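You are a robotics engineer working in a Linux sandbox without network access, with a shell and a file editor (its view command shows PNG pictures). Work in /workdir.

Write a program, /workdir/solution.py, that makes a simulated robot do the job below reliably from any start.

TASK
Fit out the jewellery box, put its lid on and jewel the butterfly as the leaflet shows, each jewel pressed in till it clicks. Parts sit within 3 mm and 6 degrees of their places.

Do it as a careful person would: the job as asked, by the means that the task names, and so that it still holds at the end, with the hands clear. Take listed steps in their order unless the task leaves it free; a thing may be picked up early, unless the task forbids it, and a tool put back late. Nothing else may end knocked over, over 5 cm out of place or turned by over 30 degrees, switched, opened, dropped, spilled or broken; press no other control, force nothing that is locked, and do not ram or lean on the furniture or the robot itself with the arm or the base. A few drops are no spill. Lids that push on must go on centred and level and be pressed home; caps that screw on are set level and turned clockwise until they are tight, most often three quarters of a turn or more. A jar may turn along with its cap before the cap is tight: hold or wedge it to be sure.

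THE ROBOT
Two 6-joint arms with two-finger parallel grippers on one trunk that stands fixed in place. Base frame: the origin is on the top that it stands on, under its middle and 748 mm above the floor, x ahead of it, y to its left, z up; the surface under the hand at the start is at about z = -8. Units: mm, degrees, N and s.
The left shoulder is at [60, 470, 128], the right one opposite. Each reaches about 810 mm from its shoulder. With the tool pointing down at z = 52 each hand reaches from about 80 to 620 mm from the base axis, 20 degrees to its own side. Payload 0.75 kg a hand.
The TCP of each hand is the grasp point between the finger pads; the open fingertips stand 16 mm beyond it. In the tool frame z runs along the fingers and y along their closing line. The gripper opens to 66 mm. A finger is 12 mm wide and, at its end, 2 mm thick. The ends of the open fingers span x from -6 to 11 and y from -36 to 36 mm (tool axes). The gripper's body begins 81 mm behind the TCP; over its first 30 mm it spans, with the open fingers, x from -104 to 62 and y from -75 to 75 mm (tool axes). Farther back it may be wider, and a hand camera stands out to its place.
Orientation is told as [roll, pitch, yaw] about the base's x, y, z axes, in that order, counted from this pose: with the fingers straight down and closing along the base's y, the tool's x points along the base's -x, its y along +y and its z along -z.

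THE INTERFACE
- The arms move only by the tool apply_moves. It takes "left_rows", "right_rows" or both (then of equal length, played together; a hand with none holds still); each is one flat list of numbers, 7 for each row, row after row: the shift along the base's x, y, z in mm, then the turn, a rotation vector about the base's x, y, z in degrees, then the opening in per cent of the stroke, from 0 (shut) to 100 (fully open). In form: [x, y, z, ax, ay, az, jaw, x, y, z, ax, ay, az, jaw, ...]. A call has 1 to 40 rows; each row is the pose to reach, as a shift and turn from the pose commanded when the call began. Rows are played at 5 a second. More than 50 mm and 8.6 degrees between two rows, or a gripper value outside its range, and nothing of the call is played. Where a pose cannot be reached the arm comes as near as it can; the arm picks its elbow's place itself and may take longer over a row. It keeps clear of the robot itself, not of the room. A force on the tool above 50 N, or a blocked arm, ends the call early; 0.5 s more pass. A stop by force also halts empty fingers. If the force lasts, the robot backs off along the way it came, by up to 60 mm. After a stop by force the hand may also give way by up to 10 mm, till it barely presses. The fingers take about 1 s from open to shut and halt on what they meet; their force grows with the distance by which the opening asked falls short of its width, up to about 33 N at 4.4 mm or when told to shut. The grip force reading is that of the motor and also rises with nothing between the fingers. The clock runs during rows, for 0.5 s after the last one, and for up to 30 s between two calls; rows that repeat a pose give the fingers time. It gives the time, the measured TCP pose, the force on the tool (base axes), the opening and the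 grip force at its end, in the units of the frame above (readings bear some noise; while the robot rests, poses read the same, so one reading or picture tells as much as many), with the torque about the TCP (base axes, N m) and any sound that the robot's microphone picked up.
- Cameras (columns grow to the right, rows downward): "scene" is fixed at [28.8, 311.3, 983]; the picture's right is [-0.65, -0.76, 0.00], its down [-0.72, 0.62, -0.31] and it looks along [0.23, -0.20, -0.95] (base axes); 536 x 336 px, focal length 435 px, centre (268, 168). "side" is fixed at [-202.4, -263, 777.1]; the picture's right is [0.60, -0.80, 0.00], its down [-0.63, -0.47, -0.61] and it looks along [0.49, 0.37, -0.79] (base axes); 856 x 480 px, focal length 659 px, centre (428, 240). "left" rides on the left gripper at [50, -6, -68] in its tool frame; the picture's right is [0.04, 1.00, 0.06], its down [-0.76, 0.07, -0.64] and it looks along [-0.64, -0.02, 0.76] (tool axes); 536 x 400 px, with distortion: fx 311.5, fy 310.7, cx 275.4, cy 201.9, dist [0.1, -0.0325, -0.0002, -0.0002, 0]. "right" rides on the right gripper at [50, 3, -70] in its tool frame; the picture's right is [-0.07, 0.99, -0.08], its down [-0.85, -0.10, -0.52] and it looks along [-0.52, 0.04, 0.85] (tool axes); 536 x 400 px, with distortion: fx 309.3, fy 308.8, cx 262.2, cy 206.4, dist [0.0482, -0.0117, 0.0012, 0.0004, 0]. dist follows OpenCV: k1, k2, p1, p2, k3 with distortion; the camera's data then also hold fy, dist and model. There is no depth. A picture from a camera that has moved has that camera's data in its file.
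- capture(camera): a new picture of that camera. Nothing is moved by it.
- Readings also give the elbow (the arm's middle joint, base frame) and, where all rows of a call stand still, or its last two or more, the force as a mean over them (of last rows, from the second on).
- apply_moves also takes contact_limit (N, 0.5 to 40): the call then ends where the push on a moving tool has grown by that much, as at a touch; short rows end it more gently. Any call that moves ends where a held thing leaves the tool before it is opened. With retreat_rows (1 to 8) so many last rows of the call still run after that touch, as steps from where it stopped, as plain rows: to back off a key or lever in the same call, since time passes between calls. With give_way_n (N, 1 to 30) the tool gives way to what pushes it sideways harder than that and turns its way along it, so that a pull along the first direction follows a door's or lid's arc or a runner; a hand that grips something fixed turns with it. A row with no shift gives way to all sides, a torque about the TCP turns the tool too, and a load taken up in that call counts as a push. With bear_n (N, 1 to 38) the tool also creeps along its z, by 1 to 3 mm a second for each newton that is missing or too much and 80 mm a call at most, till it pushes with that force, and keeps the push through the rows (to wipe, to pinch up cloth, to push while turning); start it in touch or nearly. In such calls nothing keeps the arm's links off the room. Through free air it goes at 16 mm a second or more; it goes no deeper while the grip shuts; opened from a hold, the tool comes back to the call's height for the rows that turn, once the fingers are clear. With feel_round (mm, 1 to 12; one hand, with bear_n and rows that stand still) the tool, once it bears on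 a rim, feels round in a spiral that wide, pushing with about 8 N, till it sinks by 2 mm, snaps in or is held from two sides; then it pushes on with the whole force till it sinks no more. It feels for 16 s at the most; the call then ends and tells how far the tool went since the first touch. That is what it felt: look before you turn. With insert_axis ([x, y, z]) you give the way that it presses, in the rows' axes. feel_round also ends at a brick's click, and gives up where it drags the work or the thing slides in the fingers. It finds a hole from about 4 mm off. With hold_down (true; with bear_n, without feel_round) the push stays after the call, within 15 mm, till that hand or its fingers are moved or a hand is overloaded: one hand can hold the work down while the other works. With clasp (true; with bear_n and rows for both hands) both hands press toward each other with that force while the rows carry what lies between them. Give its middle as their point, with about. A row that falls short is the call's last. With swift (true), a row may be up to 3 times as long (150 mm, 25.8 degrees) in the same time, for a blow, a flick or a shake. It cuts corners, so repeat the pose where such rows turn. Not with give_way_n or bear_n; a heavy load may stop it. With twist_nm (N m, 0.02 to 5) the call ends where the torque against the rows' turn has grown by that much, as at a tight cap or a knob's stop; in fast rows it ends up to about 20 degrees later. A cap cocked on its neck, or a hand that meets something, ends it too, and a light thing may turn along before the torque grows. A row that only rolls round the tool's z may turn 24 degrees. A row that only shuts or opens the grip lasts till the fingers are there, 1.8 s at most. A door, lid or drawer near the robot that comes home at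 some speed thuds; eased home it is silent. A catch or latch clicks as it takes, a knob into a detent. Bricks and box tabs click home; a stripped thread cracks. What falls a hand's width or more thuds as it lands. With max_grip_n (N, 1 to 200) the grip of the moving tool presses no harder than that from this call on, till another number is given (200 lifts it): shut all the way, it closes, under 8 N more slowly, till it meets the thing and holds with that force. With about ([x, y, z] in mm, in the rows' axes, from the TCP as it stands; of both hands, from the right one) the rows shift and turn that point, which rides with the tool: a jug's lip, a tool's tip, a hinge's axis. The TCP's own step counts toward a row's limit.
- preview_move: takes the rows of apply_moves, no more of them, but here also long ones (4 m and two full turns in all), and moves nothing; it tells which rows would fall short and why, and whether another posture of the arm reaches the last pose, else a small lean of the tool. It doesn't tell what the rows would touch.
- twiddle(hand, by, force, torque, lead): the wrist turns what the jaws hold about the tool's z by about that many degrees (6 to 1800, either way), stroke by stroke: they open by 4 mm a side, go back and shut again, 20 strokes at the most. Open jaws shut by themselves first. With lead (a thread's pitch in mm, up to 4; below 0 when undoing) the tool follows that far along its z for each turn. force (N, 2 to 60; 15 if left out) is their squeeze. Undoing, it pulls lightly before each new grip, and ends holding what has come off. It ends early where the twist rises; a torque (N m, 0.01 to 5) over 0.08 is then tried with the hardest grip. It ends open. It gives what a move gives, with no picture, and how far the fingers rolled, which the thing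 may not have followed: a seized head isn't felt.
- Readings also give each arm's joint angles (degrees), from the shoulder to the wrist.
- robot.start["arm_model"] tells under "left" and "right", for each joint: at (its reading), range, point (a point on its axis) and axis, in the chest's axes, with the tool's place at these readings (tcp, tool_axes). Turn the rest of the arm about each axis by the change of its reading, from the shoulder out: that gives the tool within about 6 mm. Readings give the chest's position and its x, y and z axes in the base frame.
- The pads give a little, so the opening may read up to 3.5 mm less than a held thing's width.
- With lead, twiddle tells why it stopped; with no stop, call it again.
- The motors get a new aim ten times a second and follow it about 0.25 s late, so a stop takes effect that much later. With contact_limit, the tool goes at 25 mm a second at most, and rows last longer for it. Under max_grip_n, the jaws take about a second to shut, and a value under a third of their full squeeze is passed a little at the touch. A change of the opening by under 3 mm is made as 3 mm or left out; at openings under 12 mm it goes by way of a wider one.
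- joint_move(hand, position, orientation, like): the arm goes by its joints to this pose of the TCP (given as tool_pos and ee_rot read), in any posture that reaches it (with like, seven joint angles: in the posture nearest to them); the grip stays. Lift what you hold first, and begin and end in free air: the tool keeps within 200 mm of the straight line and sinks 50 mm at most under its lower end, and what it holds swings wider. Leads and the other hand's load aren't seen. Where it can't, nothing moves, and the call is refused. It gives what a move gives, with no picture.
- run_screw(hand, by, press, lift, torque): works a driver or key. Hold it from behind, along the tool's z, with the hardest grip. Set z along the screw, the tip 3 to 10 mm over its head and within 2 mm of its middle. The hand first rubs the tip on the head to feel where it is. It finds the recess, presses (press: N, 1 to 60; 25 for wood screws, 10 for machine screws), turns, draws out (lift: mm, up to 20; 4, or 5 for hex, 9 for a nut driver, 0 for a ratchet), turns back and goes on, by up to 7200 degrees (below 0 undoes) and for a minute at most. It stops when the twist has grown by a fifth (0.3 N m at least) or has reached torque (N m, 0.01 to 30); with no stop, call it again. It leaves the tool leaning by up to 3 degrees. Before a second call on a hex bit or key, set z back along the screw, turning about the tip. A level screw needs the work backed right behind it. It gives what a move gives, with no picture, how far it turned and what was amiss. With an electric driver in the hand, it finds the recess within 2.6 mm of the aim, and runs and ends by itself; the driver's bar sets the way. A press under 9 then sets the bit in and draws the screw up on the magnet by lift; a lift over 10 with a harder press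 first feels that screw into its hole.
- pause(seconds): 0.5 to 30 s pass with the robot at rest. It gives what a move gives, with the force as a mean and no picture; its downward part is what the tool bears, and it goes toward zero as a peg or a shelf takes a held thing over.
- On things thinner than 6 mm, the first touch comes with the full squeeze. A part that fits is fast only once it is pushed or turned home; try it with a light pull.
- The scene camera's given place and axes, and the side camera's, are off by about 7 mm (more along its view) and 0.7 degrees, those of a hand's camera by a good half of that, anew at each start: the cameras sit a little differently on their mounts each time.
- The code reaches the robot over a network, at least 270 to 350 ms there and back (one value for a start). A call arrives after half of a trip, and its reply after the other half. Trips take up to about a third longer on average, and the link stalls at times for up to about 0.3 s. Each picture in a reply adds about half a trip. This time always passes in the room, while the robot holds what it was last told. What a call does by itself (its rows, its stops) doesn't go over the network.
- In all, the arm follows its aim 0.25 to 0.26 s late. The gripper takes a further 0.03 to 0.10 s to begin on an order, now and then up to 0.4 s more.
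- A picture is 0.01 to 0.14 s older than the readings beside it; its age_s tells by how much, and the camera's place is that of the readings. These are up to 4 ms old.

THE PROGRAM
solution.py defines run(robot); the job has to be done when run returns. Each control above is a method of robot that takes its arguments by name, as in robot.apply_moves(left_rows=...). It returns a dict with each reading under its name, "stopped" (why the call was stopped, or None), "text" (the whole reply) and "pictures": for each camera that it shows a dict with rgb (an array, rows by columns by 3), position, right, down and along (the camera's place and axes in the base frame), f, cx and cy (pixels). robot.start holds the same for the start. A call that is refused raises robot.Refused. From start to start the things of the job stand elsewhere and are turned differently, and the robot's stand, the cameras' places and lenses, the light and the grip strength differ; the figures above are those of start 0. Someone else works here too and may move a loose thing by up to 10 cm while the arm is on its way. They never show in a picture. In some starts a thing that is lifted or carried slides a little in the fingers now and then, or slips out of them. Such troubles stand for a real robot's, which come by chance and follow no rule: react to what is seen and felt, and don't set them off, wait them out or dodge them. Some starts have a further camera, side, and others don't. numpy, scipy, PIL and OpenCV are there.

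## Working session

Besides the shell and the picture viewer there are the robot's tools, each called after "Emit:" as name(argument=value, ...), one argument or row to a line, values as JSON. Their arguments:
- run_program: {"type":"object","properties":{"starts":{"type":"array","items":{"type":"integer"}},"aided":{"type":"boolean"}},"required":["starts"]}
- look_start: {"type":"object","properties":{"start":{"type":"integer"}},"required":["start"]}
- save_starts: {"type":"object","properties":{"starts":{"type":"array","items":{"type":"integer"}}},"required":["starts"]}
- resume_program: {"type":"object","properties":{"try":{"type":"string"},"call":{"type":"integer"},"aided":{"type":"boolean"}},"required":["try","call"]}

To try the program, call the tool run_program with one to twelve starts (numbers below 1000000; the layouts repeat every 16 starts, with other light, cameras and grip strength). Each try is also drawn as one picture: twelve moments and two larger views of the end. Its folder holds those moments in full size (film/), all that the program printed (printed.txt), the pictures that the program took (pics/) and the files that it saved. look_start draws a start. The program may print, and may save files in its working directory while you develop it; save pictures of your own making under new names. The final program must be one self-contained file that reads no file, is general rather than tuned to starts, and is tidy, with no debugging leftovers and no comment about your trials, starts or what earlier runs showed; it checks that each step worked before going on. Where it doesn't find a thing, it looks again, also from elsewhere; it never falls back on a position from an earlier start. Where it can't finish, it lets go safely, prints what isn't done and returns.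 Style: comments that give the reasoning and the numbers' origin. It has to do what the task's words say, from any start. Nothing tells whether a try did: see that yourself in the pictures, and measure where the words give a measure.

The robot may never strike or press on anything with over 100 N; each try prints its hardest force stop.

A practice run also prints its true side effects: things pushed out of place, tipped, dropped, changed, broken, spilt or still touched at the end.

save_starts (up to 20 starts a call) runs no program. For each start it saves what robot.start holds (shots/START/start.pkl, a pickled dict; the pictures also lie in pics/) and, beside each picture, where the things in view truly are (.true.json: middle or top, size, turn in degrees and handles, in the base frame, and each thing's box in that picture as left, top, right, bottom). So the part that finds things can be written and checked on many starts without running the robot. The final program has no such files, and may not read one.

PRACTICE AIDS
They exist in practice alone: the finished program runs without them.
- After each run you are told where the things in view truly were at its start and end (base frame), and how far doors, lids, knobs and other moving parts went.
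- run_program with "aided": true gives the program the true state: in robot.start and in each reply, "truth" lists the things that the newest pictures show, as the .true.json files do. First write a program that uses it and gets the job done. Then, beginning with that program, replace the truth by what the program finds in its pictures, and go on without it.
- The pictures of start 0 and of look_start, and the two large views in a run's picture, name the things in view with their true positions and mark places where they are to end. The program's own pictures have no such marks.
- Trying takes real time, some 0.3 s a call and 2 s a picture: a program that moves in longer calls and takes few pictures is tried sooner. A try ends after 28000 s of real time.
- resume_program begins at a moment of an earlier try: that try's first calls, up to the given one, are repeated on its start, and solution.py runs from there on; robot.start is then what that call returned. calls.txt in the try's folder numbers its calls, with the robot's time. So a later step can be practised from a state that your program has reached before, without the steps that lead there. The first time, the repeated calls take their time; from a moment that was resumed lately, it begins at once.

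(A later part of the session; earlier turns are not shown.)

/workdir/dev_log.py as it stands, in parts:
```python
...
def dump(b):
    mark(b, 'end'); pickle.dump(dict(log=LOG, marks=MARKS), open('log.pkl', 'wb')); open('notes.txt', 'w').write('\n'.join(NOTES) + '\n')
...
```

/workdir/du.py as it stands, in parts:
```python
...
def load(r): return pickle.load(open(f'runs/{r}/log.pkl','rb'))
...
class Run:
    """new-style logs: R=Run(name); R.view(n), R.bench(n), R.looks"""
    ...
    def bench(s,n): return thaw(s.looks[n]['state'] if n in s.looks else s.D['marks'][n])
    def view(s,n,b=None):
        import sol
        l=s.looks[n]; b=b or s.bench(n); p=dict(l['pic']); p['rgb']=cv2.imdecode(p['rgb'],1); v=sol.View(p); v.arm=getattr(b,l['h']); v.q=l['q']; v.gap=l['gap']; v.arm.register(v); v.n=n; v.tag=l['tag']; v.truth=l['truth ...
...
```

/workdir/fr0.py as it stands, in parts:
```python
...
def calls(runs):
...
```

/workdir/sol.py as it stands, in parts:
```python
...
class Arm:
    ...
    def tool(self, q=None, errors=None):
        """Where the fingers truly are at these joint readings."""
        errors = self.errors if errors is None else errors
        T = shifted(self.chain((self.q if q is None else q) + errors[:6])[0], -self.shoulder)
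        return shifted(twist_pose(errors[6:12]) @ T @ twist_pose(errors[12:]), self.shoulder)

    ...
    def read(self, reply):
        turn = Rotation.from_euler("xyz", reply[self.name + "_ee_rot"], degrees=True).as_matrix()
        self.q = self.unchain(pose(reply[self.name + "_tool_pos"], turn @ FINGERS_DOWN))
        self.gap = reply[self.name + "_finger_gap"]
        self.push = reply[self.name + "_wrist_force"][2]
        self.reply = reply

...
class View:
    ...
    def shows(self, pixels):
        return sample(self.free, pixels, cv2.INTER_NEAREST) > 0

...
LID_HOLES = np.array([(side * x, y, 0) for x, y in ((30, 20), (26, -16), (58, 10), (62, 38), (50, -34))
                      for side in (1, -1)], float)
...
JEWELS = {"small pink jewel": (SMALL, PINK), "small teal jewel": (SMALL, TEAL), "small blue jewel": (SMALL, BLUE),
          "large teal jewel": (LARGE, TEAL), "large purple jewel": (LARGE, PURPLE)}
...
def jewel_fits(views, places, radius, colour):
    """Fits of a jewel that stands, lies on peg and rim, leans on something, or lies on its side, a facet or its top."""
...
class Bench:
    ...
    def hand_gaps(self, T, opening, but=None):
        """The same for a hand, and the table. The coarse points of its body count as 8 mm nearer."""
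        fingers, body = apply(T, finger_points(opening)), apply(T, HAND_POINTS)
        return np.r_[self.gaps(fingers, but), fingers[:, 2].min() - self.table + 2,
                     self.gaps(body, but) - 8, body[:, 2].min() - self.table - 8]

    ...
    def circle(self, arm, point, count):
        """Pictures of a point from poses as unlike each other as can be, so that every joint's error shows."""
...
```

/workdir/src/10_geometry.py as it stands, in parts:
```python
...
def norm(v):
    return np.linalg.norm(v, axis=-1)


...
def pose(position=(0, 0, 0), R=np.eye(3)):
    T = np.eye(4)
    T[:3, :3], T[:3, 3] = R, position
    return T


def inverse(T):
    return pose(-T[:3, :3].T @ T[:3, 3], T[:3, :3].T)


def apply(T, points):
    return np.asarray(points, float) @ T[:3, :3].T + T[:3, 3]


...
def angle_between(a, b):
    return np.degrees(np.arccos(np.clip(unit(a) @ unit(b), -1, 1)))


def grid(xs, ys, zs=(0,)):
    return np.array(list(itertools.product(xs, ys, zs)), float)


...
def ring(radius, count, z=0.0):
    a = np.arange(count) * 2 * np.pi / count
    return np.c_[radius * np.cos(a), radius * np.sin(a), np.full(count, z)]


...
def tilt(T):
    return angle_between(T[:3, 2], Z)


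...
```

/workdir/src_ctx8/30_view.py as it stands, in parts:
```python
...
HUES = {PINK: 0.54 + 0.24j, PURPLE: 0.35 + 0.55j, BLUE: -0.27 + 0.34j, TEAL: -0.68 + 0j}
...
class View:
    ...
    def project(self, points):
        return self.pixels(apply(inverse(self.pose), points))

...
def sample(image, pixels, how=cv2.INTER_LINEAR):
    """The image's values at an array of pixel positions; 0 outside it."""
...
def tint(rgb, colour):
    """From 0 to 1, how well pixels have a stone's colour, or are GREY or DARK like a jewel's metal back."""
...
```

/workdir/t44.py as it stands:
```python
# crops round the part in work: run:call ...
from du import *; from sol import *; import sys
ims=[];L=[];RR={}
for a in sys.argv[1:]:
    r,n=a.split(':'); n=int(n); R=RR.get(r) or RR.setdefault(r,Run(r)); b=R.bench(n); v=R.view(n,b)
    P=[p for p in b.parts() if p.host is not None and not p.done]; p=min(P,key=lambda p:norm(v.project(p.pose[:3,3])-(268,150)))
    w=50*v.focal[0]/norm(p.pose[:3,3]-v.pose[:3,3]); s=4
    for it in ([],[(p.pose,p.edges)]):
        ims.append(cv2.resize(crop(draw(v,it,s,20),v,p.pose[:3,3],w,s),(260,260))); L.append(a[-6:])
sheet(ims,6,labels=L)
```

View /workdir/v/a.png

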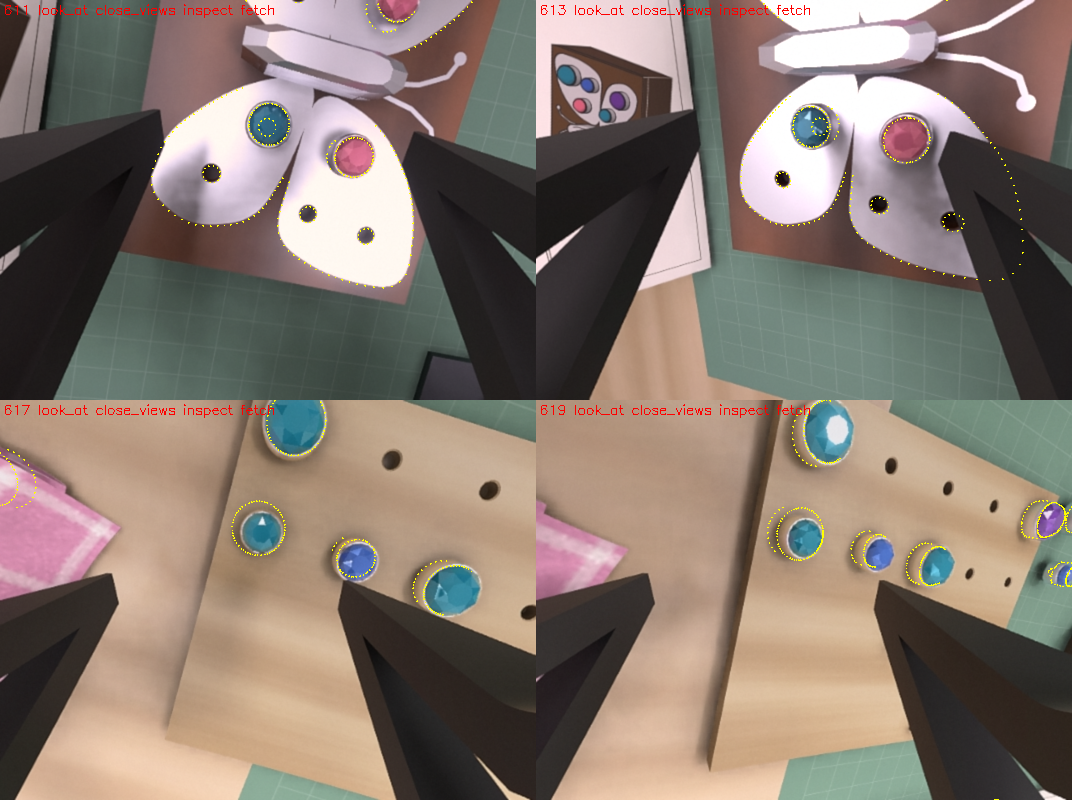

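```bash
cd /workdir && export OMP_NUM_THREADS=1 && cat > t56.py <<'E'
from du import *; from sol import *; import sys
R=Run('024_start87'); b=R.bench(613); V=[R.view(n,b) for n in (611,613)]
p=[j for j in b.jewels if j.host is not None and not j.done][0]
print(p.kinds,p.pose[:3,3],p.pressed)
places = grid(*[np.arange(-10.5, 11, 1.5)] * 2, (-6, -3, 0, 3)) + p.pose[:3, 3]
for f in jewel_fits(V,places,*JEWELS[p.kinds[0]]): print('%.2f %.2f %.2f'%(f.share,f.colours,f.worth),f.found,f.pose[:3,3],tilt(f.pose))
for v in V:
    c=sample(v.rgb,v.project(apply(p.pose,ring(5,8,4))))
    print(c.round(), [tint(c,h).round(2) for h in HUES])
E
python3 t56.py | tail -50; cat src/30_view.py | sed -n 1,329p | grep -n "def tint" -A22; grep -n "def jewel_edges" -A28 src/40_shapes.py; grep -n "HUES\|^PINK\|^GREY" src/30_view.py src/40_shapes.py
```

```text
['small pink jewel'] [ 251.68 -306.21   10.34] False
0.00 0.00 0.00 0 [ 260.68 -304.71    7.34] 0.0
0.00 0.00 0.00 0 [ 257.68 -304.71    7.34] 44.30000000000001
0.00 0.00 0.00 0 [ 262.18 -300.21    7.34] 44.29999999999998
0.00 0.00 0.00 0 [ 257.68 -304.71    7.34] 68.0
0.00 0.00 0.00 0 [ 257.68 -295.71   10.34] 68.0
0.00 0.00 0.00 0 [ 251.68 -306.21    4.34] 92.99999999999999
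0.00 0.00 0.00 0 [ 259.18 -315.21    4.34] 93.00000000000001
0.00 0.00 0.00 0 [ 257.68 -304.71    7.34] 132.0
0.00 0.00 0.00 0 [ 257.68 -298.71    7.34] 132.0
0.00 0.00 0.00 0 [ 260.68 -304.71    4.34] 180.0
[[0. 0. 0.]
 [0. 0. 0.]
 [0. 0. 0.]
 [0. 0. 0.]
 [0. 0. 0.]
 [0. 0. 0.]
 [0. 0. 0.]
 [0. 0. 0.]] [array([0., 0., 0., 0., 0., 0., 0., 0.], dtype=float32), array([0., 0., 0., 0., 0., 0., 0., 0.], dtype=float32), array([0., 0., 0., 0., 0., 0., 0., 0.], dtype=float32), array([-0., -0., -0., -0., -0., -0., -0., -0.], dtype=float32)]
[[0. 0. 0.]
 [0. 0. 0.]
 [0. 0. 0.]
 [0. 0. 0.]
 [0. 0. 0.]
 [0. 0. 0.]
 [0. 0. 0.]
 [0. 0. 0.]] [array([0., 0., 0., 0., 0., 0., 0., 0.], dtype=float32), array([0., 0., 0., 0., 0., 0., 0., 0.], dtype=float32), array([0., 0., 0., 0., 0., 0., 0., 0.], dtype=float32), array([-0., -0., -0., -0., -0., -0., -0., -0.], dtype=float32)]
69:def tint(rgb, colour):
70-    """From 0 to 1, how well pixels have a stone's colour, or are GREY or DARK like a jewel's metal back."""
71-    light = np.log(rgb + 20)
72-    hue = light[..., 0] - light[..., 1] + 1j * (light[..., 2] - light[..., 1])
73-    if colour == DARK:
74-        return np.clip(0.7 * (np.log(275) - light[..., 1]), 0, 1)
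75-    if colour == GREY:
76-        return np.clip(1.2 - np.abs(hue - 0.02 - 0.05j) / 0.22, 0, 1)
77-    return np.clip((hue / HUES[colour]).real - 1.3 * np.abs((hue / HUES[colour]).imag), 0, 1)
78-
79-
80-def clear_step(rgb, kind):
81-    """How large a step has to be to count as clear: dark wood shows only faint ones, and hues go by ratios."""
82-    return np.where(kind >= PINK, (rgb + 20) / 8, np.sqrt(rgb.mean(-1, keepdims=True) + 20))
83-
84-
85-def slopes(rgb, seen, kind, blur):
86-    """A map of the steps: vectors of a length up to 1, across each. Where it may go either way, angles count twice."""
87-    rgb = cv2.GaussianBlur(rgb, (0, 0), 0.8)
88-    slope = cv2.Sobel(rgb, -1, 1, 0, scale=0.25) + 1j * cv2.Sobel(rgb, -1, 0, 1, scale=0.25)
89-    slope /= clear_step(rgb, kind)
90-    slope = (slope ** 2).mean(2) if kind == ANY else slope @ CONTRASTS[kind]
91-    slope *= cv2.erode(seen.astype(np.uint8), np.ones((7, 7))) / (np.abs(slope) + 0.7)
121:def jewel_edges(radius, colour, eye):
122-    stone, foot = radius - 1.1, 0.96 * radius
123-    crown = Outline(np.vstack([ring(stone, 32, BEZEL), ring(0.8 * stone, 16, BEZEL + 0.32 * radius),
124-                               ring(0.42 * stone, 8, BEZEL + 0.44 * radius)]), eye)
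125-    bezel = Outline(np.vstack([ring(radius, 32, BEZEL), ring(foot, 32, -BEZEL)]), eye)
126-    peg = Outline(np.vstack([ring(PEG_RADIUS, 16, -BEZEL), ring(PEG_RADIUS, 16, 1.4 - PEG_END),
127-                             ring(PEG_RADIUS - 1, 8, 0.4 - PEG_END)]), eye)
128-    top, middle, bottom = crown.edges(colour, 1.2), bezel.edges(ANY, 2.2), peg.edges(ANY, 1.8)
129-    if eye[2] > BEZEL:
130-        # Close to the bright rim, the bezel's own faint outline would be taken for it.
131-        by_rim = Outline(ring(radius + 1.5, 16, BEZEL), eye).covers(middle)
132-        return join(top, select(middle, ~by_rim), select(bottom, ~bezel.covers(bottom)))
133-    girdle = circle_edges(Z * BEZEL, radius, 48, colour)
134-    back = line_edges(ring(foot, 32, -BEZEL)[::-1], ANY, 1.4, closed=True)
135-    return join(select(top, ~bezel.covers(top)), select(girdle, crown.covers(girdle) & (girdle[0] @ (eye * [1, 1, 0]) > 0)),
136-                select(middle, np.abs(middle[0][:, 2]) < BEZEL - 0.1), select(back, ~peg.covers(back)), bottom)
src/30_view.py:11:HUES = {PINK: 0.54 + 0.24j, PURPLE: 0.35 + 0.55j, BLUE: -0.27 + 0.34j, TEAL: -0.68 + 0j}
src/30_view.py:12:GREY, DARK = "grey", "dark"
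src/30_view.py:77:    return np.clip((hue / HUES[colour]).real - 1.3 * np.abs((hue / HUES[colour]).imag), 0, 1)
src/30_view.py:258:        total = total + (cv2.morphologyEx(tinted, cv2.MORPH_OPEN, disc(2 if colour in HUES else 10)) - behind).clip(0)
```

```bash
cd /workdir && export OMP_NUM_THREADS=1 && sed -i 's/and not j.done\]\[0\]/and not j.done and j.pressed][0]/' t56.py && python3 t56.py | tail -50; python3 t44.py 024_start87:611 024_start87:613; cat src/30_view.py
```

```text
['small teal jewel'] [316.36 248.52  59.11] True
0.96 0.49 0.84 86 [317.65 248.76  57.11] 6.377066206626418e-05
0.59 0.62 0.47 64 [318.67 250.19  61.09] 43.85722125594289
0.52 0.63 0.41 64 [316.52 247.38  59.64] 46.45794389500181
0.46 0.61 0.36 64 [316.73 247.64  59.83] 72.10071570614151
0.48 0.55 0.36 66 [316.37 247.67  60.18] 66.28361381658756
0.29 0.47 0.20 39 [321.98 237.17  51.27] 93.52791883920587
0.39 0.74 0.34 63 [318.19 247.31  59.57] 92.71423014221016
0.72 0.57 0.54 91 [318.73 248.14  59.45] 144.43527336616512
0.69 0.60 0.53 87 [319.9  247.68  56.43] 144.1645383661013
0.80 0.72 0.68 101 [316.65 248.79  58.88] 179.9998950795902
[[ 46.  92. 118.]
 [ 46.  91. 115.]
 [ 45.  91. 115.]
 [ 54.  99. 125.]
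 [ 48.  93. 120.]
 [ 75. 121. 149.]
 [ 70. 119. 147.]
 [ 63. 109. 136.]] [array([0., 0., 0., 0., 0., 0., 0., 0.], dtype=float32), array([0., 0., 0., 0., 0., 0., 0., 0.], dtype=float32), array([0.31, 0.25, 0.23, 0.28, 0.34, 0.29, 0.28, 0.31], dtype=float32), array([0.36, 0.38, 0.42, 0.33, 0.32, 0.24, 0.29, 0.28], dtype=float32)]
[[ 48.  86. 106.]
 [ 36.  72.  91.]
 [ 55.  85. 105.]
 [ 51.  84. 103.]
 [ 68. 108. 132.]
 [ 88. 133. 161.]
 [ 95. 149. 182.]
 [ 92. 141. 171.]] [array([0., 0., 0., 0., 0., 0., 0., 0.], dtype=float32), array([0., 0., 0., 0., 0., 0., 0., 0.], dtype=float32), array([0.22, 0.24, 0.33, 0.29, 0.3 , 0.31, 0.29, 0.29], dtype=float32), array([0.34, 0.36, 0.16, 0.22, 0.21, 0.18, 0.23, 0.21], dtype=float32)]

# ---------------------------------------------------------------------------------------------
# Pictures, and fitting the edges of a known shape to them.
# ---------------------------------------------------------------------------------------------

# Kinds of edge, and the mix of red, green and blue that shows each.
ANY, BRIGHTER, REDDER, PINK, PURPLE, BLUE, TEAL = range(7)
CONTRASTS = np.array([[0, 0, 0], [0.33, 0.33, 0.33], [0.9, -0.7, 0],
                      [0.89, -1.34, 0.45], [0.5, -1.37, 0.87], [-0.64, -0.13, 0.77], [-1, 1, 0]], np.float32)
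# The stones' hues as the cameras see them: log(red / green) + i log(blue / green).
HUES = {PINK: 0.54 + 0.24j, PURPLE: 0.35 + 0.55j, BLUE: -0.27 + 0.34j, TEAL: -0.68 + 0j}
GREY, DARK = "grey", "dark"


class View:
    """A picture with its lens, and the best guess of where the camera was."""

    def __init__(self, picture):
        self.rgb = np.asarray(picture["rgb"], np.float32)
        self.focal = np.array([picture["f"], picture.get("fy", picture["f"])])
        # The given centre counts from the picture's corner, OpenCV from the first pixel's middle.
        self.centre = np.array([picture["cx"], picture["cy"]]) - 0.5
        self.dist = np.array(picture.get("dist", np.zeros(5)), float)
        axes = np.array([picture["right"], picture["down"], picture["along"]]).T
        self.pose = pose(picture["position"], Rotation.from_matrix(axes).as_matrix())
        self.free = np.ones(self.rgb.shape[:2], np.uint8)      # 0 where the hand hides the room

    def pixels(self, points):
        """Where points of the camera's frame appear; those far out of sight land off the picture."""
        depth = np.maximum(points[..., 2], 1.0)
        x, y = points[..., 0] / depth, points[..., 1] / depth
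        k1, k2, p1, p2 = self.dist[:4]
        r2 = np.minimum(x * x + y * y, 2.0)
        bend = 1 + k1 * r2 + k2 * r2 * r2 + 2 * np.clip(p1 * y + p2 * x, -0.05, 0.05)
        return np.stack([x * bend + p2 * r2, y * bend + p1 * r2], -1) * self.focal + self.centre

    def trace(self, T, points, directions):
        """The pixels of edge points of a shape at this pose in the camera's frame, and the normals to their left."""
        pixels = self.pixels(apply(T, points))
        return pixels, unit(self.pixels(apply(T, points + 0.1 * directions)) - pixels)[:, ::-1] * [1, -1]

    def project(self, points):
        return self.pixels(apply(inverse(self.pose), points))

    def shows(self, pixels):
        return sample(self.free, pixels, cv2.INTER_NEAREST) > 0

    def without(self, things):
        """The same view with these things blanked out."""
        view = copy.copy(self)
        view.free = self.free.copy()
        for thing in things:
            outline = cv2.convexHull(self.project(apply(thing.pose, thing.hull)).clip(-9999, 9999).astype(np.int32))
            cv2.fillConvexPoly(view.free, outline, 0)
            cv2.polylines(view.free, [outline], True, 0, 3)
        return view


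def sample(image, pixels, how=cv2.INTER_LINEAR):
    """The image's values at an array of pixel positions; 0 outside it."""
    where = np.asarray(pixels, np.float32)
    shape = where.shape[:-1] + image.shape[2:]
    if where.size == 0:
        return np.zeros(shape, image.dtype)
    where = np.clip(where, -99, 9999).reshape(len(where) if where.ndim > 2 else 1, -1, 2)
    return cv2.remap(image, where, None, how).reshape(shape)


def tint(rgb, colour):
    """From 0 to 1, how well pixels have a stone's colour, or are GREY or DARK like a jewel's metal back."""
    light = np.log(rgb + 20)
    hue = light[..., 0] - light[..., 1] + 1j * (light[..., 2] - light[..., 1])
    if colour == DARK:
        return np.clip(0.7 * (np.log(275) - light[..., 1]), 0, 1)
    if colour == GREY:
        return np.clip(1.2 - np.abs(hue - 0.02 - 0.05j) / 0.22, 0, 1)
    return np.clip((hue / HUES[colour]).real - 1.3 * np.abs((hue / HUES[colour]).imag), 0, 1)


def clear_step(rgb, kind):
    """How large a step has to be to count as clear: dark wood shows only faint ones, and hues go by ratios."""
    return np.where(kind >= PINK, (rgb + 20) / 8, np.sqrt(rgb.mean(-1, keepdims=True) + 20))


def slopes(rgb, seen, kind, blur):
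    """A map of the steps: vectors of a length up to 1, across each. Where it may go either way, angles count twice."""
    rgb = cv2.GaussianBlur(rgb, (0, 0), 0.8)
    slope = cv2.Sobel(rgb, -1, 1, 0, scale=0.25) + 1j * cv2.Sobel(rgb, -1, 0, 1, scale=0.25)
    slope /= clear_step(rgb, kind)
    slope = (slope ** 2).mean(2) if kind == ANY else slope @ CONTRASTS[kind]
    slope *= cv2.erode(seen.astype(np.uint8), np.ones((7, 7))) / (np.abs(slope) + 0.7)
    return cv2.GaussianBlur(np.dstack([slope.real, slope.imag]).astype(np.float32), (0, 0), blur)


def wanted_slopes(normals, signs):
    """What that map has to show at edges with these normals."""
    way = normals @ [1, 1j]
    way = np.where(signs == ANY, way ** 2, way * np.sign(signs))
    return np.c_[way.real, way.imag].astype(np.float32)


def edge_candidates(view, pixels, normals, signs, reach):
    """The steps in colour along each normal: (offsets in pixels, strengths from 0 to 1).

    A sign tells what has to rise along the normal (or, with a minus, to fall).
    """
    offsets = np.arange(-reach - 1.5, reach + 1.6, 0.5)
    line = pixels[:, None] + offsets[:, None] * normals[:, None]
    beside = normals[:, None, ::-1] * [1, -1]
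    profile = sum(sample(view.rgb, line + k * beside, cv2.INTER_CUBIC) for k in (-1, 0, 1)) / 3
    step = profile[:, 3:] - profile[:, :-3]
    step /= clear_step(cv2.blur(profile, (15, 1))[:, 1:-2].clip(0), np.abs(signs)[:, None, None])
    size = np.einsum("nkc,nc->nk", step, CONTRASTS[np.abs(signs)] * np.sign(signs)[:, None])
    size = np.where(signs[:, None] == ANY, norm(step) / np.sqrt(3), size)
    seen = view.shows(line)
    before, here, after = size[:, :-2], size[:, 1:-1], size[:, 2:]
    peak = (here > before) & (here >= after) & (here > 0.25) & seen[:, :-5] & seen[:, 5:]
    fine = 0.25 * (before - after) / np.minimum(before - 2 * here + after, -1e-6)
    strength = np.where(peak, here ** 2 / (here ** 2 + 1.0), 0)
    best = np.argsort(-strength, axis=1)[:, :5]
    return (np.take_along_axis(offsets[2:-3] + 0.25 + fine * peak, best, 1),
            np.take_along_axis(strength, best, 1))


class Fit:
    """What fit_edges found: the values, and the number and the share of edges seen."""

    def __init__(self, values, found, sought):
        self.values, self.found = values, found
        self.share = found / max(sought, 1)


def fit_edges(targets, covariance, reaches, start=None):
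    """Adjust some values till the edges of shapes fall on steps in the pictures.

    A target is (view, edges, place): place(values) is the shape's pose in the camera's frame, and
    edges(eye) gives the points, directions and signs of the edges that an eye at that point of the
    shape's frame sees. The values are expected near zero, with that covariance. Every point is drawn
    to all steps near it, softly; the reach (pixels) and the softness shrink from round to round.
    """
    prior = np.linalg.inv(covariance)
    count = len(prior)
    values = np.zeros(count) if start is None else np.array(start, float)
    for reach in reaches:
        rows, offsets, strengths = [], [], []
        for view, edges, place in targets:
            T = place(values)
            points, directions, signs = edges(inverse(T)[:3, 3])
            pixels, normals = view.trace(T, points, directions)
            keep = view.shows(pixels - 2 * normals) & view.shows(pixels + 2 * normals)
            if keep.sum() < 3:
                continue
            points, pixels, normals = points[keep], pixels[keep], normals[keep]
            moves = [view.pixels(apply(place(values + 0.01 * e), points)) - pixels for e in np.eye(count)]
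            rows.append(np.einsum("kni,ni->nk", np.array(moves), normals) / 0.01)
            offset, strength = edge_candidates(view, pixels, normals, signs[keep], reach)
            offsets.append(offset)
            strengths.append(strength)
        if not rows:
            return Fit(values, 0, 0)
        rows, offsets, strengths = np.vstack(rows), np.vstack(offsets), np.vstack(strengths)
        change = np.zeros(count)
        for softness in np.geomspace(reach / 2, reach / 4, 8):
            miss = offsets - (rows @ change)[:, None]
            pull = strengths * np.exp(-0.5 * (miss / softness) ** 2)
            pull /= pull.sum(1, keepdims=True) + 0.3
            # Neighbouring points err together, so each counts as if it were a pixel or more off.
            pull /= max(softness, 1.0) ** 2
            information = rows.T @ (rows * pull.sum(1, keepdims=True))
            change = np.linalg.solve(information + prior, rows.T @ (pull * offsets).sum(1) - prior @ values)
        values = values + change
    hits = (np.abs(offsets - (rows @ change)[:, None]) < 1.0) & (strengths > 0.1)
    return Fit(values, hits.any(1).sum(), len(rows))


def line_edges(corners, sign=ANY, spacing=4.0, closed=False):
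    """Edge points along a chain of corners. The sign tells what is more on the left of the way, as it is seen."""
    corners = np.array(corners, float)
    sides = np.diff(np.vstack([corners, corners[:closed]]), axis=0)
    ends = np.round(np.cumsum(norm(sides)) / spacing).astype(int)
    counts = np.diff(ends, prepend=0)
    side = np.repeat(np.arange(len(sides)), counts)
    shares = 1 - (ends[side] - np.arange(len(side)) - 0.5) / counts[side]
    return corners[side] + sides[side] * shares[:, None], unit(sides)[side], np.full(len(side), sign)


def rectangle_edges(half_x, half_y, z, sign=ANY, spacing=4.0):
    corners = [(half_x, half_y, z), (-half_x, half_y, z), (-half_x, -half_y, z), (half_x, -half_y, z)]
    return line_edges(corners, sign, spacing, closed=True)


def circle_edges(centre, radius, count, sign=ANY):
    spokes = ring(1, count)
    return np.asarray(centre) + radius * spokes, np.cross(Z, spokes), np.full(count, sign)


def join(*edges):
    return tuple(np.concatenate(part) for part in zip(*edges))


def select(edges, keep):
    return tuple(part[keep] for part in edges)


def unhidden(edges, eye, blocks):
    """Those edge points that no block (lowest corner, highest corner) hides from the eye."""
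    points = edges[0]
    ray = eye - points + 1e-9
    keep = np.ones(len(points), bool)
    for low, high in blocks:
        a, b = (np.add(low, 0.1) - points) / ray, (np.add(high, -0.1) - points) / ray
        keep &= np.minimum(a, b).max(1).clip(0) > np.maximum(a, b).min(1)
    return select(edges, keep)


class Outline:
    """The outline of a convex body, given by points on it, as an eye sees it."""

    def __init__(self, points, eye):
        right = unit(np.cross(Z + 1e-4 * X, eye))
        self.eye, self.axes = eye, np.c_[right, np.cross(unit(eye), right), -unit(eye)]
        self.corners = points[cv2.convexHull(self.flat(points).astype(np.float32), returnPoints=False)[:, 0]]

    def flat(self, points):
        seen = (points - self.eye) @ self.axes
        return seen[:, :2] / seen[:, 2:] * norm(self.eye)

    def edges(self, sign, spacing):
        return line_edges(self.corners, sign, spacing, closed=True)

    def covers(self, edges):
        corners = self.flat(self.corners)
        inward = unit(np.roll(corners, -1, 0) - corners)[:, ::-1] * [-1, 1]
        return (self.flat(edges[0]) @ inward.T - (corners * inward).sum(1) > -0.01).all(1)


def level_grid(middle, cell, count):
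    steps = (np.arange(count) - (count - 1) / 2) * cell
    return np.stack(np.broadcast_arrays(steps[:, None], steps, 0), -1) + middle


def top_down(view, places):
    """The picture as it lies on a grid of places, and which of them are seen."""
    pixels = view.project(places)
    return sample(view.rgb, pixels), view.shows(pixels)


def spots(flat, places, colour, largest):
    """(strength, place) of the lone spots of a colour, up to a width, that top-down pictures agree on."""
    def disc(width):
        return cv2.getStructuringElement(cv2.MORPH_ELLIPSE, (int(width / cell) | 1,) * 2)

    cell, total = places[1, 0, 0] - places[0, 0, 0], 0
    for rgb, seen in flat:
        # Closing fills in glints and grooves, the small opening wipes out lines, the large one is the background.
        tinted = cv2.morphologyEx(np.float32(tint(rgb, colour) * seen), cv2.MORPH_CLOSE, disc(6))
        behind = cv2.dilate(cv2.erode(np.where(seen, tinted, 1), disc(largest)) * seen, disc(largest))
        total = total + (cv2.morphologyEx(tinted, cv2.MORPH_OPEN, disc(2 if colour in HUES else 10)) - behind).clip(0)
    mean = cv2.GaussianBlur(np.float32(total / (sum(seen for _, seen in flat) + 0.5)), (0, 0), largest / 8 / cell)
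    peaks = np.argwhere((mean == cv2.dilate(mean, disc(0.8 * largest))) & (mean > 0.06))
    around = sample(mean, peaks[:, None, ::-1] + ring(0.62 * largest / cell, 24)[:, :2])
    return [(mean[i, j] - np.sort(rim)[-2], places[i, j]) for (i, j), rim in zip(peaks, around)]


def scan(views, edges, middle, radius, yaws, cell, count=3):
    """The best few level poses of a shape around a point, by how well its level edges meet steps.

    Gives (score, pose) pairs. The shape's origin stays at the point's height.
    """
    points, directions, signs = select(edges, np.abs(edges[1][:, 2]) < 0.01)
    half, rim = int(radius / cell), int(norm(points[:, :2]).max() / cell) + 2
    size, width = 2 * (half + rim) + 1, 2 * half + 1
    fields = {}
    for z, kind in set(zip(points[:, 2], np.abs(signs))):
        flat = [top_down(view, level_grid(middle + Z * z, cell / 2, 2 * size)) for view in views]
        field = sum(slopes(rgb, seen, kind, 1.2) for rgb, seen in flat) / (sum(seen for _, seen in flat) + 1)[..., None]
        fields[z, kind] = cv2.split(cv2.resize(field.astype(np.float32), (size, size), interpolation=cv2.INTER_AREA))
    scores = np.zeros((len(yaws), width, width), np.float32)
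    for score, yaw in zip(scores, yaws):
        corners = (points @ rot_z(yaw).T / cell).round().astype(int) + rim
        wanted = wanted_slopes((directions @ rot_z(yaw + 90).T)[:, [1, 0]], signs)
        for (i, j, _), z, sign, weights in zip(corners, points[:, 2], signs, wanted):
            for weight, field in zip(weights, fields[z, abs(sign)]):
                score += weight * field[i:i + width, j:j + width]
    scores /= len(points)
    found = []
    for _ in range(count):
        k, i, j = np.unravel_index(scores.argmax(), scores.shape)
        found.append((scores[k, i, j], pose(np.add(middle, ((i - half) * cell, (j - half) * cell, 0)), rot_z(yaws[k]))))
        scores[max(k - 3, 0):k + 4, max(i - 3, 0):i + 4, max(j - 3, 0):j + 4] = -1
    return found


def match(views, edges, turns, places, blur):
    """For a small shape that may lie any way up: each turn at its best place, the best first."""
    middle, scores = places.mean(0), np.zeros((len(turns), len(places)))
    for view in views:
        fields, shifts = {}, (view.project(places) - view.project(middle))[:, None]
        for score, R in zip(scores, turns):
            T = inverse(view.pose) @ pose(middle, R)
            points, directions, signs = edges(inverse(T)[:3, 3])
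            pixels, normals = view.trace(T, points, directions)
            wanted = wanted_slopes(normals, signs)
            for kind in set(np.abs(signs)):
                if kind not in fields:
                    fields[kind] = slopes(view.rgb, view.free, kind, blur * view.focal[0] / norm(T[:3, 3]))
                these = np.abs(signs) == kind
                score += np.einsum("pek,ek->p", sample(fields[kind], pixels[these] + shifts), wanted[these])
            score -= 0.1 * view.shows(pixels).sum()            # or else the turn with the most edges wins
    return [pose(places[scores[k].argmax()], turns[k]) for k in np.argsort(-scores.max(1))]


def fit_pose(views, edges, T, spread, reaches, starts=((0, 0, 0),), axes=np.eye(4)):
    """Refine a shape's pose. Spread: how far it may be off along and about these axes (a pose in its own frame).

    The arm bends a little with its posture, so the pictures before the last may each be off by a millimetre.
    """
    def place(k, values):
        slip = values[6 + 2 * k:][:2] if k < len(views) - 1 else (0, 0)
        return shifted(seen[k] @ twist_pose(values[:6]) @ back, (*slip, 0))

    seen, back = [inverse(view.pose) @ T @ axes for view in views], inverse(axes)
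    targets = [(view, edges, partial(place, k)) for k, view in enumerate(views)]
    covariance = np.diag(np.r_[spread, np.ones(2 * len(views) - 2)] ** 2)
    fit = max((fit_edges(targets, covariance, reaches, np.r_[start, np.zeros(len(covariance) - len(start))])
               for start in starts), key=lambda fit: fit.found)
    # Going by way of a twist keeps rounding errors from piling up over many fits.
    fit.pose = twist_pose(pose_twist(T @ axes @ twist_pose(fit.values[:6]) @ back))
    return fit
```

View /workdir/v/a.png

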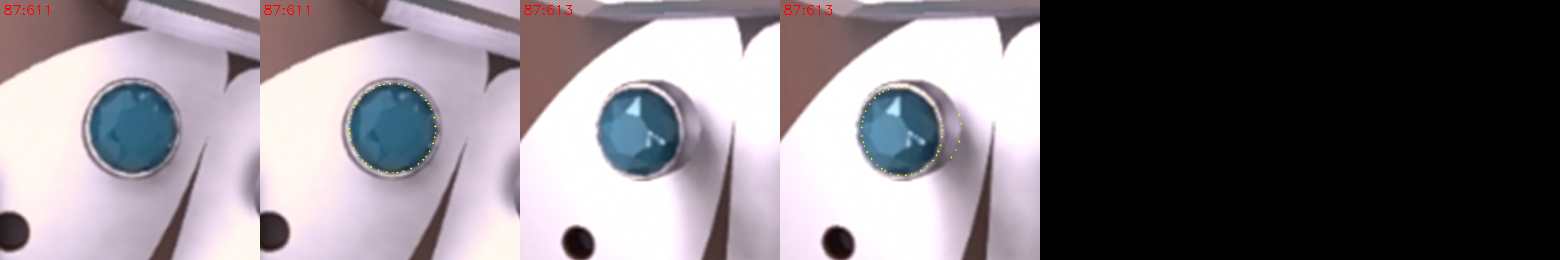

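View /workdir/runs/024_start87/film/10_1793s.png

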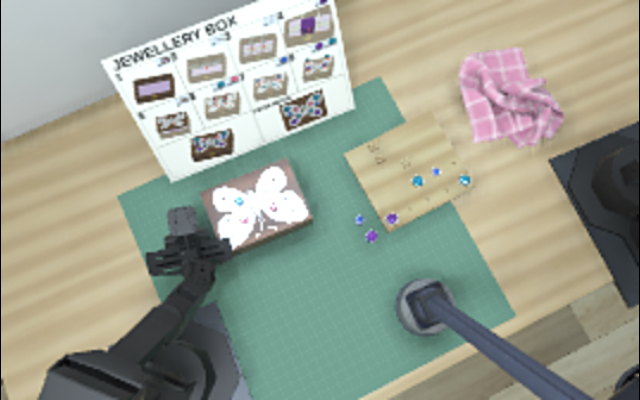

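```bash
cd /workdir && export OMP_NUM_THREADS=1 && python3 - <<'E'
import json,glob
for s in range(16):
    f=sorted(glob.glob(f'shots/{s}/pics/*scene*.true.json'))[0]
    d=json.load(open(f)); d=d if isinstance(d,list) else d.get('things',d)
    print(s,[(t['name'][:14],[int(x) for x in t['centre'][:2]],[int(x) for x in t['size']]) for t in d if not any(k in t['name'] for k in ('jewel ','divider','pad')) and not t['name'].endswith('jewel')])
E
cat t48.py | head -40
```

```text
0 [('walnut jewelle', [338, 182], [180, 130, 50]), ('butterfly lid', [277, 400], [180, 130, 37])]
1 [('walnut jewelle', [312, 174], [180, 130, 50]), ('butterfly lid', [324, 387], [180, 130, 37])]
2 [('walnut jewelle', [218, 207], [180, 130, 50]), ('butterfly lid', [275, 429], [180, 130, 37])]
3 [('walnut jewelle', [291, 21], [180, 130, 50]), ('butterfly lid', [212, 249], [180, 130, 37])]
4 [('walnut jewelle', [271, 318], [180, 130, 50]), ('butterfly lid', [224, 609], [180, 130, 37])]
5 [('walnut jewelle', [219, 3], [180, 130, 50]), ('butterfly lid', [222, 268], [180, 130, 37])]
6 [('walnut jewelle', [309, 168], [180, 130, 50]), ('butterfly lid', [287, 452], [180, 130, 37])]
7 [('walnut jewelle', [297, 223], [180, 130, 50]), ('butterfly lid', [263, 436], [180, 130, 37])]
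8 [('walnut jewelle', [293, 136], [180, 130, 50]), ('butterfly lid', [279, 439], [180, 130, 37])]
9 [('walnut jewelle', [348, 143], [180, 130, 50]), ('butterfly lid', [345, 353], [180, 130, 37])]
10 [('walnut jewelle', [213, 184], [180, 130, 50]), ('butterfly lid', [285, 423], [180, 130, 37])]
11 [('walnut jewelle', [350, 194], [180, 130, 50]), ('butterfly lid', [277, 440], [180, 130, 37])]
12 [('walnut jewelle', [266, 6], [180, 130, 50]), ('butterfly lid', [245, 264], [180, 130, 37])]
13 [('walnut jewelle', [263, 138], [180, 130, 50]), ('butterfly lid', [284, 441], [180, 130, 37])]
14 [('walnut jewelle', [274, 239], [180, 130, 50]), ('butterfly lid', [312, 539], [180, 130, 37])]
15 [('walnut jewelle', [304, 167], [180, 130, 50]), ('butterfly lid', [268, 462], [180, 130, 37])]
# collect jewel inspections: views, start pose, truth
from du import *; from sol import *; import sys,glob,os
out=[]
for d in sorted(glob.glob('runs/02[0-9]_*')):
    r=os.path.basename(d)
    try:
        R=Run(r); notes=[l for l in open(d+'/notes.txt') if ' inspect ' in l and ("'small" in l or "'large" in l)]
        ns=sorted(R.looks)
        for l in notes:
            n=int(l.split()[0]); n0=ns[ns.index(n)-1]; b=R.bench(n)
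            views=[R.view(k,b) for k in (n0,n)]
            P=[p for p in b.jewels if p.lost and not p.done]
            p=min(P,key=lambda p:sum(norm(v.project(p.pose[:3,3])-(268,132)) for v in views))
            T=[t for t in R.looks[n]['truth']+R.looks[n0]['truth'] if t['name'].endswith('jewel')]
            t=min(T,key=lambda t:norm(t['centre']-p.pose[:3,3]),default=None)
            if t and norm(t['centre']-p.pose[:3,3])>22: t=None
            hosted=' off ' in l
            for v in views: v.rgb=np.uint8(v.rgb); v.arm=v.arm.name; v.truth=None
            if t and t['tilt']<5 and (n%5 or (hosted and n%2)) and 'FAILED' not in l: continue
            out.append(dict(r=r,n=n,views=views,pose=p.pose,kinds=p.kinds,t=t,hosted=hosted,note=l,table=b.table,board=b.board.pose))
    except Exception as e: print(r,repr(e)[:80])
print(len(out),sum(o['t'] is None for o in out),np.histogram([o['t']['tilt'] for o in out if o['t']],[0,5,60,80,110,150,181])[0]); pickle.dump(out,open('insp.pkl','wb'))
```

```bash
cd /workdir && export OMP_NUM_THREADS=1 && cat > t57.py <<'E'
from du import *; from sol import *; import sys
R=Run('024_start87')
for n0,n in ((743,748),(766,773),(793,797),(815,819),(837,845),(863,867),(887,892)):
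    b=R.bench(n0); a=b.left; a.read(R.calls[n]['r']); T=a.tool()
    C=apply(inverse(T),apply(b.lid.pose,grid((-90,90),(-65,65))))
    print(n,C[norm(C-(0,0,-80)).argsort()[:2]].ravel(),np.array(R.calls[n]['r']['left_wrist_force'])@T[:3,:3],np.array(R.calls[n]['r']['left_ft_torque'])@T[:3,:3],np.sort(b.hand_gaps(T,28,[j for j in b.jewels if norm(j.pose[:3,3]-T[:3,3])<40][0]))[:3])
E
python3 t57.py
cat > t58.py <<'E'
# hues of stones per run and camera
from du import *; from sol import *; import sys,glob,os
out=[]
def hue(c): l=np.log(c+20.); return (l[...,0]-l[...,1])+1j*(l[...,2]-l[...,1])
for d in sorted(glob.glob('runs/02[1-9]_*')):
    r=os.path.basename(d)
    try: R=Run(r)
    except Exception as e: continue
    ns=sorted(R.looks)
    for n in ns:
        l=R.looks[n]
        if not ('inspect' in l['tag'] or 'circle' in l['tag'] or 'survey' in l['tag'] or n<20): continue
        try: b=R.bench(n); v=R.view(n,b)
        except Exception as e: continue
        fing=cv2.erode(1-v.free,np.ones((15,15)))>0
        o=dict(r=r,n=n,arm=l['h'],tag=l['tag'][:4],finger=np.median(v.rgb[fing],0),fmean=v.rgb[fing].mean(0),mean=v.rgb.mean((0,1)),stones=[])
        if 'inspect' in l['tag']:
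            for j in b.jewels:
                T=[t for t in l['truth'] or [] if t['name'].endswith('jewel') and t['tilt']<5 and norm(t['centre']-j.pose[:3,3])<9]
                if T and (j.done or j.pressed or tilt(j.pose)<1) and angle_between(v.pose[:3,3]-j.pose[:3,3],Z)<30:
                    px=v.project(apply(j.pose,np.vstack([ring(4,12,4),ring(2,6,5)])))
                    if v.shows(px).all(): o['stones'].append((T[0]['name'].split()[1],T[0]['centre'][2]>40,np.median(sample(v.rgb,px),0)))
        if b.lid.pose is not None and not b.lid.lost and not b.lid.pressed:
            px=v.project(apply(b.lid.pose,(LID_HOLES[:,None]+ring(7,8)).reshape(-1,3))); s=v.shows(px)
            if s.sum()>30: o['wing']=sample(v.rgb,px[s])
        out.append(o)
pickle.dump(out,open('hues.pkl','wb')); print(len(out))
E
time python3 t58.py | tail
```

```text
748 [ 20.61 -60.5  -75.87 -70.87 -40.43  14.3 ] [ -9.22  15.1  -25.34] [ 2.68  1.4  -0.61] [0.3  0.3  0.48]
773 [ 18.32 -58.41 -73.72 -74.7  -36.87  14.49] [1.04 1.17 1.25] [ 0.32  0.23 -0.  ] [4.15 4.15 4.54]
797 [ 21.55 -60.4  -76.32 -70.55 -40.19  13.18] [ -9.18  11.35 -21.55] [ 2.58  1.09 -0.3 ] [-0.55 -0.55 -0.29]
819 [ 21.31 -59.57 -76.2  -70.56 -39.91  13.66] [ -6.18   5.53 -20.1 ] [ 1.6   0.77 -0.44] [-0.28 -0.28  0.22]
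845 [ 20.24 -59.94 -75.67 -72.96 -39.9   12.71] [ -3.75  13.8  -26.02] [ 2.17  0.9  -0.43] [1.05 1.05 1.37]
867 [ 22.12 -58.8  -77.15 -71.34 -43.95  11.98] [-1.85 -0.6   0.49] [ 0.18  0.24 -0.05] [-1.79 -1.79 -0.33]
892 [ 21.58 -58.06 -76.55 -71.85 -40.81  12.18] [ -9.55   6.32 -17.28] [ 2.03  1.35 -0.65] [-0.57 -0.57  0.91]
7549
real	1m43.759s
user	1m41.090s
sys	0m2.282s
```

```bash
cd /workdir && export OMP_NUM_THREADS=1 && cat > t59.py <<'E'
import pickle,numpy as np,collections
O=pickle.load(open('hues.pkl','rb'))
def hue(c,k=20.): l=np.log(np.asarray(c)+k); return (l[...,0]-l[...,1])+1j*(l[...,2]-l[...,1])
def med(z): z=np.array(z); return np.median(z.real)+1j*np.median(z.imag) if len(z) else np.nan+0j
f=lambda z:'%5.2f%+.2f'%(z.real,z.imag)
G=collections.defaultdict(list)
for o in O: G[o['r'],o['arm']].append(o)
rows=[]
for k,g in G.items():
    st=collections.defaultdict(list)
    for o in g:
        for name,lid,c in o['stones']: st[name,lid].append(hue(c))
    fh=np.array([hue(o['fmean'],0) for o in g])
    row=[med(fh),np.std(fh)+0j]+[med(st[c,l]) for c in ('teal','blue') for l in (False,True)]
    rows.append(row)
    if k[0][:3]=='024': print(k,*map(f,row))
rows=np.array(rows)
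for j in range(2,6):
    ok=~np.isnan(rows[:,j]); z=rows[ok,j]; x=rows[ok,0]
    print(j,ok.sum(),f(z.mean()),'sd %.3f %.3f'%(z.real.std(),z.imag.std()),[ (np.polyfit(p(x),p(z),1).round(2), round(np.std(p(z)-np.polyval(np.polyfit(p(x),p(z),1),p(x))),3)) for p in (np.real,np.imag)])
for o in G['024_start87','left'][::4]: print(o['n'],o['tag'][1],f(hue(o['fmean'],0)),f(hue(o['mean'],0)),[(s[0],f(hue(s[2]))) for s in o['stones'][:2]])
E
python3 t59.py
```

```text
('024_start102', 'left')  0.02-0.15  0.03+0.00 -0.64+0.04 -0.59+0.03 -0.26+0.33 -0.24+0.34
('024_start102', 'right')  0.06-0.14  0.06+0.00 -0.64+0.02   nan+0.00   nan+0.00   nan+0.00
('024_start106', 'left') -0.03-0.14  0.03+0.00 -0.79-0.05 -0.75-0.04 -0.39+0.30 -0.33+0.30
('024_start106', 'right')  0.08-0.13  0.04+0.00 -0.68-0.06   nan+0.00 -0.29+0.30   nan+0.00
('024_start67', 'left') -0.04-0.05  0.03+0.00   nan+0.00 -0.69-0.02   nan+0.00 -0.32+0.31
('024_start67', 'right')  0.12-0.21  0.06+0.00 -0.67-0.04 -0.61-0.04 -0.24+0.32 -0.25+0.31
('024_start74', 'left') -0.06-0.11  0.04+0.00 -0.84-0.08 -0.76-0.07 -0.43+0.29 -0.43+0.30
('024_start74', 'right')  0.00-0.10  0.05+0.00 -0.80-0.11   nan+0.00 -0.45+0.28   nan+0.00
('024_start85', 'left')  0.07-0.09  0.05+0.00   nan+0.00 -0.51+0.12   nan+0.00 -0.18+0.42
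('024_start85', 'right')  0.10-0.20  0.05+0.00 -0.60+0.02 -0.57+0.02 -0.20+0.32 -0.19+0.33
('024_start87', 'left')  0.10-0.02  0.03+0.00 -0.60+0.21 -0.45+0.18 -0.13+0.39   nan+0.00
('024_start87', 'right')  0.09-0.05  0.04+0.00 -0.67+0.13   nan+0.00 -0.26+0.47   nan+0.00
('024_start89', 'left')  0.11-0.12  0.06+0.00 -0.77+0.09 -0.73+0.09 -0.26+0.46 -0.27+0.47
('024_start89', 'right')  0.13-0.09  0.06+0.00 -0.77+0.06   nan+0.00 -0.25+0.43   nan+0.00
('024_start90', 'left') -0.04-0.16  0.04+0.00 -0.90-0.04 -0.84-0.04 -0.37+0.33 -0.39+0.35
('024_start90', 'right')  0.05-0.14  0.05+0.00 -0.86+0.00   nan+0.00 -0.38+0.39   nan+0.00
('024_start91', 'left')  0.05-0.05  0.06+0.00 -0.64+0.08 -0.59+0.08 -0.27+0.39 -0.27+0.41
('024_start91', 'right')  0.07-0.05  0.07+0.00 -0.56+0.11   nan+0.00 -0.21+0.41   nan+0.00
('024_start92', 'left') -0.01-0.15  0.05+0.00   nan+0.00 -0.71-0.09 -0.34+0.24 -0.37+0.25
('024_start92', 'right')  0.07-0.13  0.06+0.00 -0.70+0.02 -0.72+0.02 -0.23+0.32 -0.31+0.39
('024_start94', 'left')  0.07-0.04  0.04+0.00 -0.68+0.08 -0.66+0.08 -0.26+0.43 -0.24+0.42
('024_start94', 'right')  0.13-0.05  0.05+0.00   nan+0.00   nan+0.00   nan+0.00   nan+0.00
('024_start97', 'left')  0.08-0.08  0.05+0.00 -0.73+0.06 -0.65+0.07 -0.29+0.42 -0.24+0.41
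('024_start97', 'right') -0.01-0.20  0.05+0.00 -0.73-0.01   nan+0.00 -0.28+0.32   nan+0.00
2 78 -0.74-0.00 sd 0.138 0.076 [(array([ 0.84, -0.78]), np.float64(0.127)), (array([0.62, 0.07]), np.float64(0.065))]
3 51 -0.72+0.01 sd 0.127 0.068 [(array([ 0.94, -0.75]), np.float64(0.115)), (array([0.55, 0.06]), np.float64(0.06))]
4 72 -0.32+0.35 sd 0.083 0.064 [(array([ 0.7 , -0.35]), np.float64(0.067)), (array([0.62, 0.41]), np.float64(0.05))]
5 50 -0.31+0.36 sd 0.076 0.063 [(array([ 0.74, -0.34]), np.float64(0.062)), (array([0.54, 0.42]), np.float64(0.053))]
3 work  0.09-0.00  0.04+0.00 []
19 calibrate  0.14-0.00  0.13-0.05 []
33 calibrate  0.15-0.03  0.11-0.06 []
42 calibrate  0.10-0.01  0.03-0.02 []
50 calibrate  0.11-0.01  0.07-0.01 []
81 calibrate  0.11-0.01  0.06+0.04 []
89 survey  0.11-0.01 -0.02-0.07 []
121 take_stock  0.11-0.02  0.05-0.08 []
177 close_views  0.11-0.02  0.04-0.07 []
220 close_views  0.10-0.03  0.06-0.09 [('purple', ' 0.42+0.61'), ('pink', ' 0.47+0.19')]
289 close_views  0.07-0.02 -0.02-0.03 []
325 close_views  0.15-0.04  0.13-0.08 []
375 close_views  0.17-0.04  0.13-0.07 []
423 close_views  0.11-0.01  0.01-0.03 []
431 survey  0.08-0.00 -0.04-0.06 []
458 close_views  0.11-0.04  0.01-0.07 [('pink', ' 0.55+0.20')]
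499 close_views  0.14-0.07  0.13-0.12 [('pink', ' 0.53+0.20')]
536 close_views  0.14-0.06  0.10-0.11 [('teal', '-0.61+0.21')]
613 close_views  0.10+0.01  0.07-0.01 [('pink', ' 0.61+0.18'), ('teal', '-0.35+0.16')]
737 close_views  0.10-0.07  0.01-0.10 []
787 close_views  0.07-0.03 -0.04-0.09 []
831 close_views  0.07-0.03 -0.04-0.09 []
881 close_views  0.07-0.03 -0.04-0.09 []
```

```bash
cd /workdir && export OMP_NUM_THREADS=1 && cat > t59.py <<'E'
import pickle,numpy as np,collections,cv2
np.set_printoptions(precision=2,suppress=True,linewidth=200)
O=pickle.load(open('hues.pkl','rb'))
def hue(c,k=20.): l=np.log(np.asarray(c)+k); return (l[...,0]-l[...,1])+1j*(l[...,2]-l[...,1])
def med(z): z=np.array(z); return np.median(z.real)+1j*np.median(z.imag) if len(z) else np.nan+np.nan*1j
G=collections.defaultdict(list)
for o in O: G[o['r'].split('_')[1],o['arm']].append(o)
im=np.full((800,1500,3),255,np.uint8); P=lambda z:(int(800+z.real*650),int(620-z.imag*650))
COL=dict(teal=(150,150,0),blue=(255,0,0),pink=(120,80,255),purple=(160,0,120))
rows=[]
for k,g in G.items():
    st=collections.defaultdict(list)
    for o in g:
        for name,lid,c in o['stones']: st[name].append(hue(c)); cv2.circle(im,P(hue(c)),1,COL[name],-1)
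    W=np.vstack([o['wing'] for o in g if 'wing' in o] or [np.zeros((0,3))]); W=W[(W.max(1)<245)&(W.min(1)>90)]
    row=[med([hue(o['fmean'],0) for o in g]),med(hue(W)),med([hue(o['mean'],0) for o in g])]+[med(st[c]) for c in COL]
    rows.append(row)
    for z,c in zip(row[3:],COL):
        if z==z: cv2.circle(im,P(z),5,(0,0,0),1)
for a in range(0,360,10): cv2.line(im,P(0j),P(1.2*np.exp(1j*np.radians(a))),(200,200,200) if a%30 else (120,120,120))
cv2.imwrite('v/a.png',im)
rows=np.array(rows); ok=~np.isnan(rows).any(1); r=rows[ok]; print(ok.sum(),len(ok))
M=np.c_[r.real,r.imag,np.degrees(np.angle(r[:,3:]*-1j))+90]
names=[a+b for b in ('.r','.i') for a in ('fing','wing','mean',*COL)]+[c+'.a' for c in COL]
for n,c,m,s in zip(names,np.corrcoef(M.T),M.mean(0),M.std(0)): print('%9s %6.2f %5.2f'%(n,m,s),c[[3,4,10,11,14,15]])
E
python3 t59.py
```

```text
46 72
   fing.r   0.04  0.06 [ 0.36  0.57  0.23  0.21 -0.22 -0.55]
   wing.r   0.03  0.04 [ 0.33  0.57  0.24  0.2  -0.23 -0.54]
   mean.r  -0.02  0.07 [ 0.26  0.42  0.14  0.16 -0.15 -0.41]
   teal.r  -0.74  0.13 [ 1.    0.8   0.35 -0.14 -0.38 -0.53]
   blue.r  -0.31  0.08 [ 0.8   1.    0.62  0.16 -0.63 -0.85]
   pink.r   0.56  0.07 [-0.44 -0.07  0.07  0.48 -0.03 -0.19]
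 purple.r   0.33  0.07 [-0.05  0.32  0.43  0.59 -0.43 -0.56]
   fing.i  -0.10  0.06 [ 0.07  0.08  0.49  0.54 -0.48 -0.35]
   wing.i  -0.01  0.06 [ 0.07  0.14  0.49  0.59 -0.48 -0.43]
   mean.i  -0.14  0.06 [ 0.07  0.12  0.37  0.4  -0.36 -0.3 ]
   teal.i   0.01  0.07 [ 0.35  0.62  1.    0.78 -0.99 -0.9 ]
   blue.i   0.36  0.06 [-0.14  0.16  0.78  1.   -0.75 -0.65]
   pink.i   0.27  0.09 [-0.49 -0.54 -0.23  0.21  0.26  0.31]
 purple.i   0.60  0.08 [-0.53 -0.39  0.22  0.66 -0.2  -0.05]
   teal.a 178.93  5.83 [-0.38 -0.63 -0.99 -0.75  1.    0.89]
   blue.a 130.85  9.03 [-0.53 -0.85 -0.9  -0.65  0.89  1.  ]
   pink.a  25.32  6.52 [-0.36 -0.57 -0.31  0.01  0.33  0.44]
 purple.a  61.13  4.15 [-0.39 -0.7  -0.33 -0.15  0.33  0.62]
```

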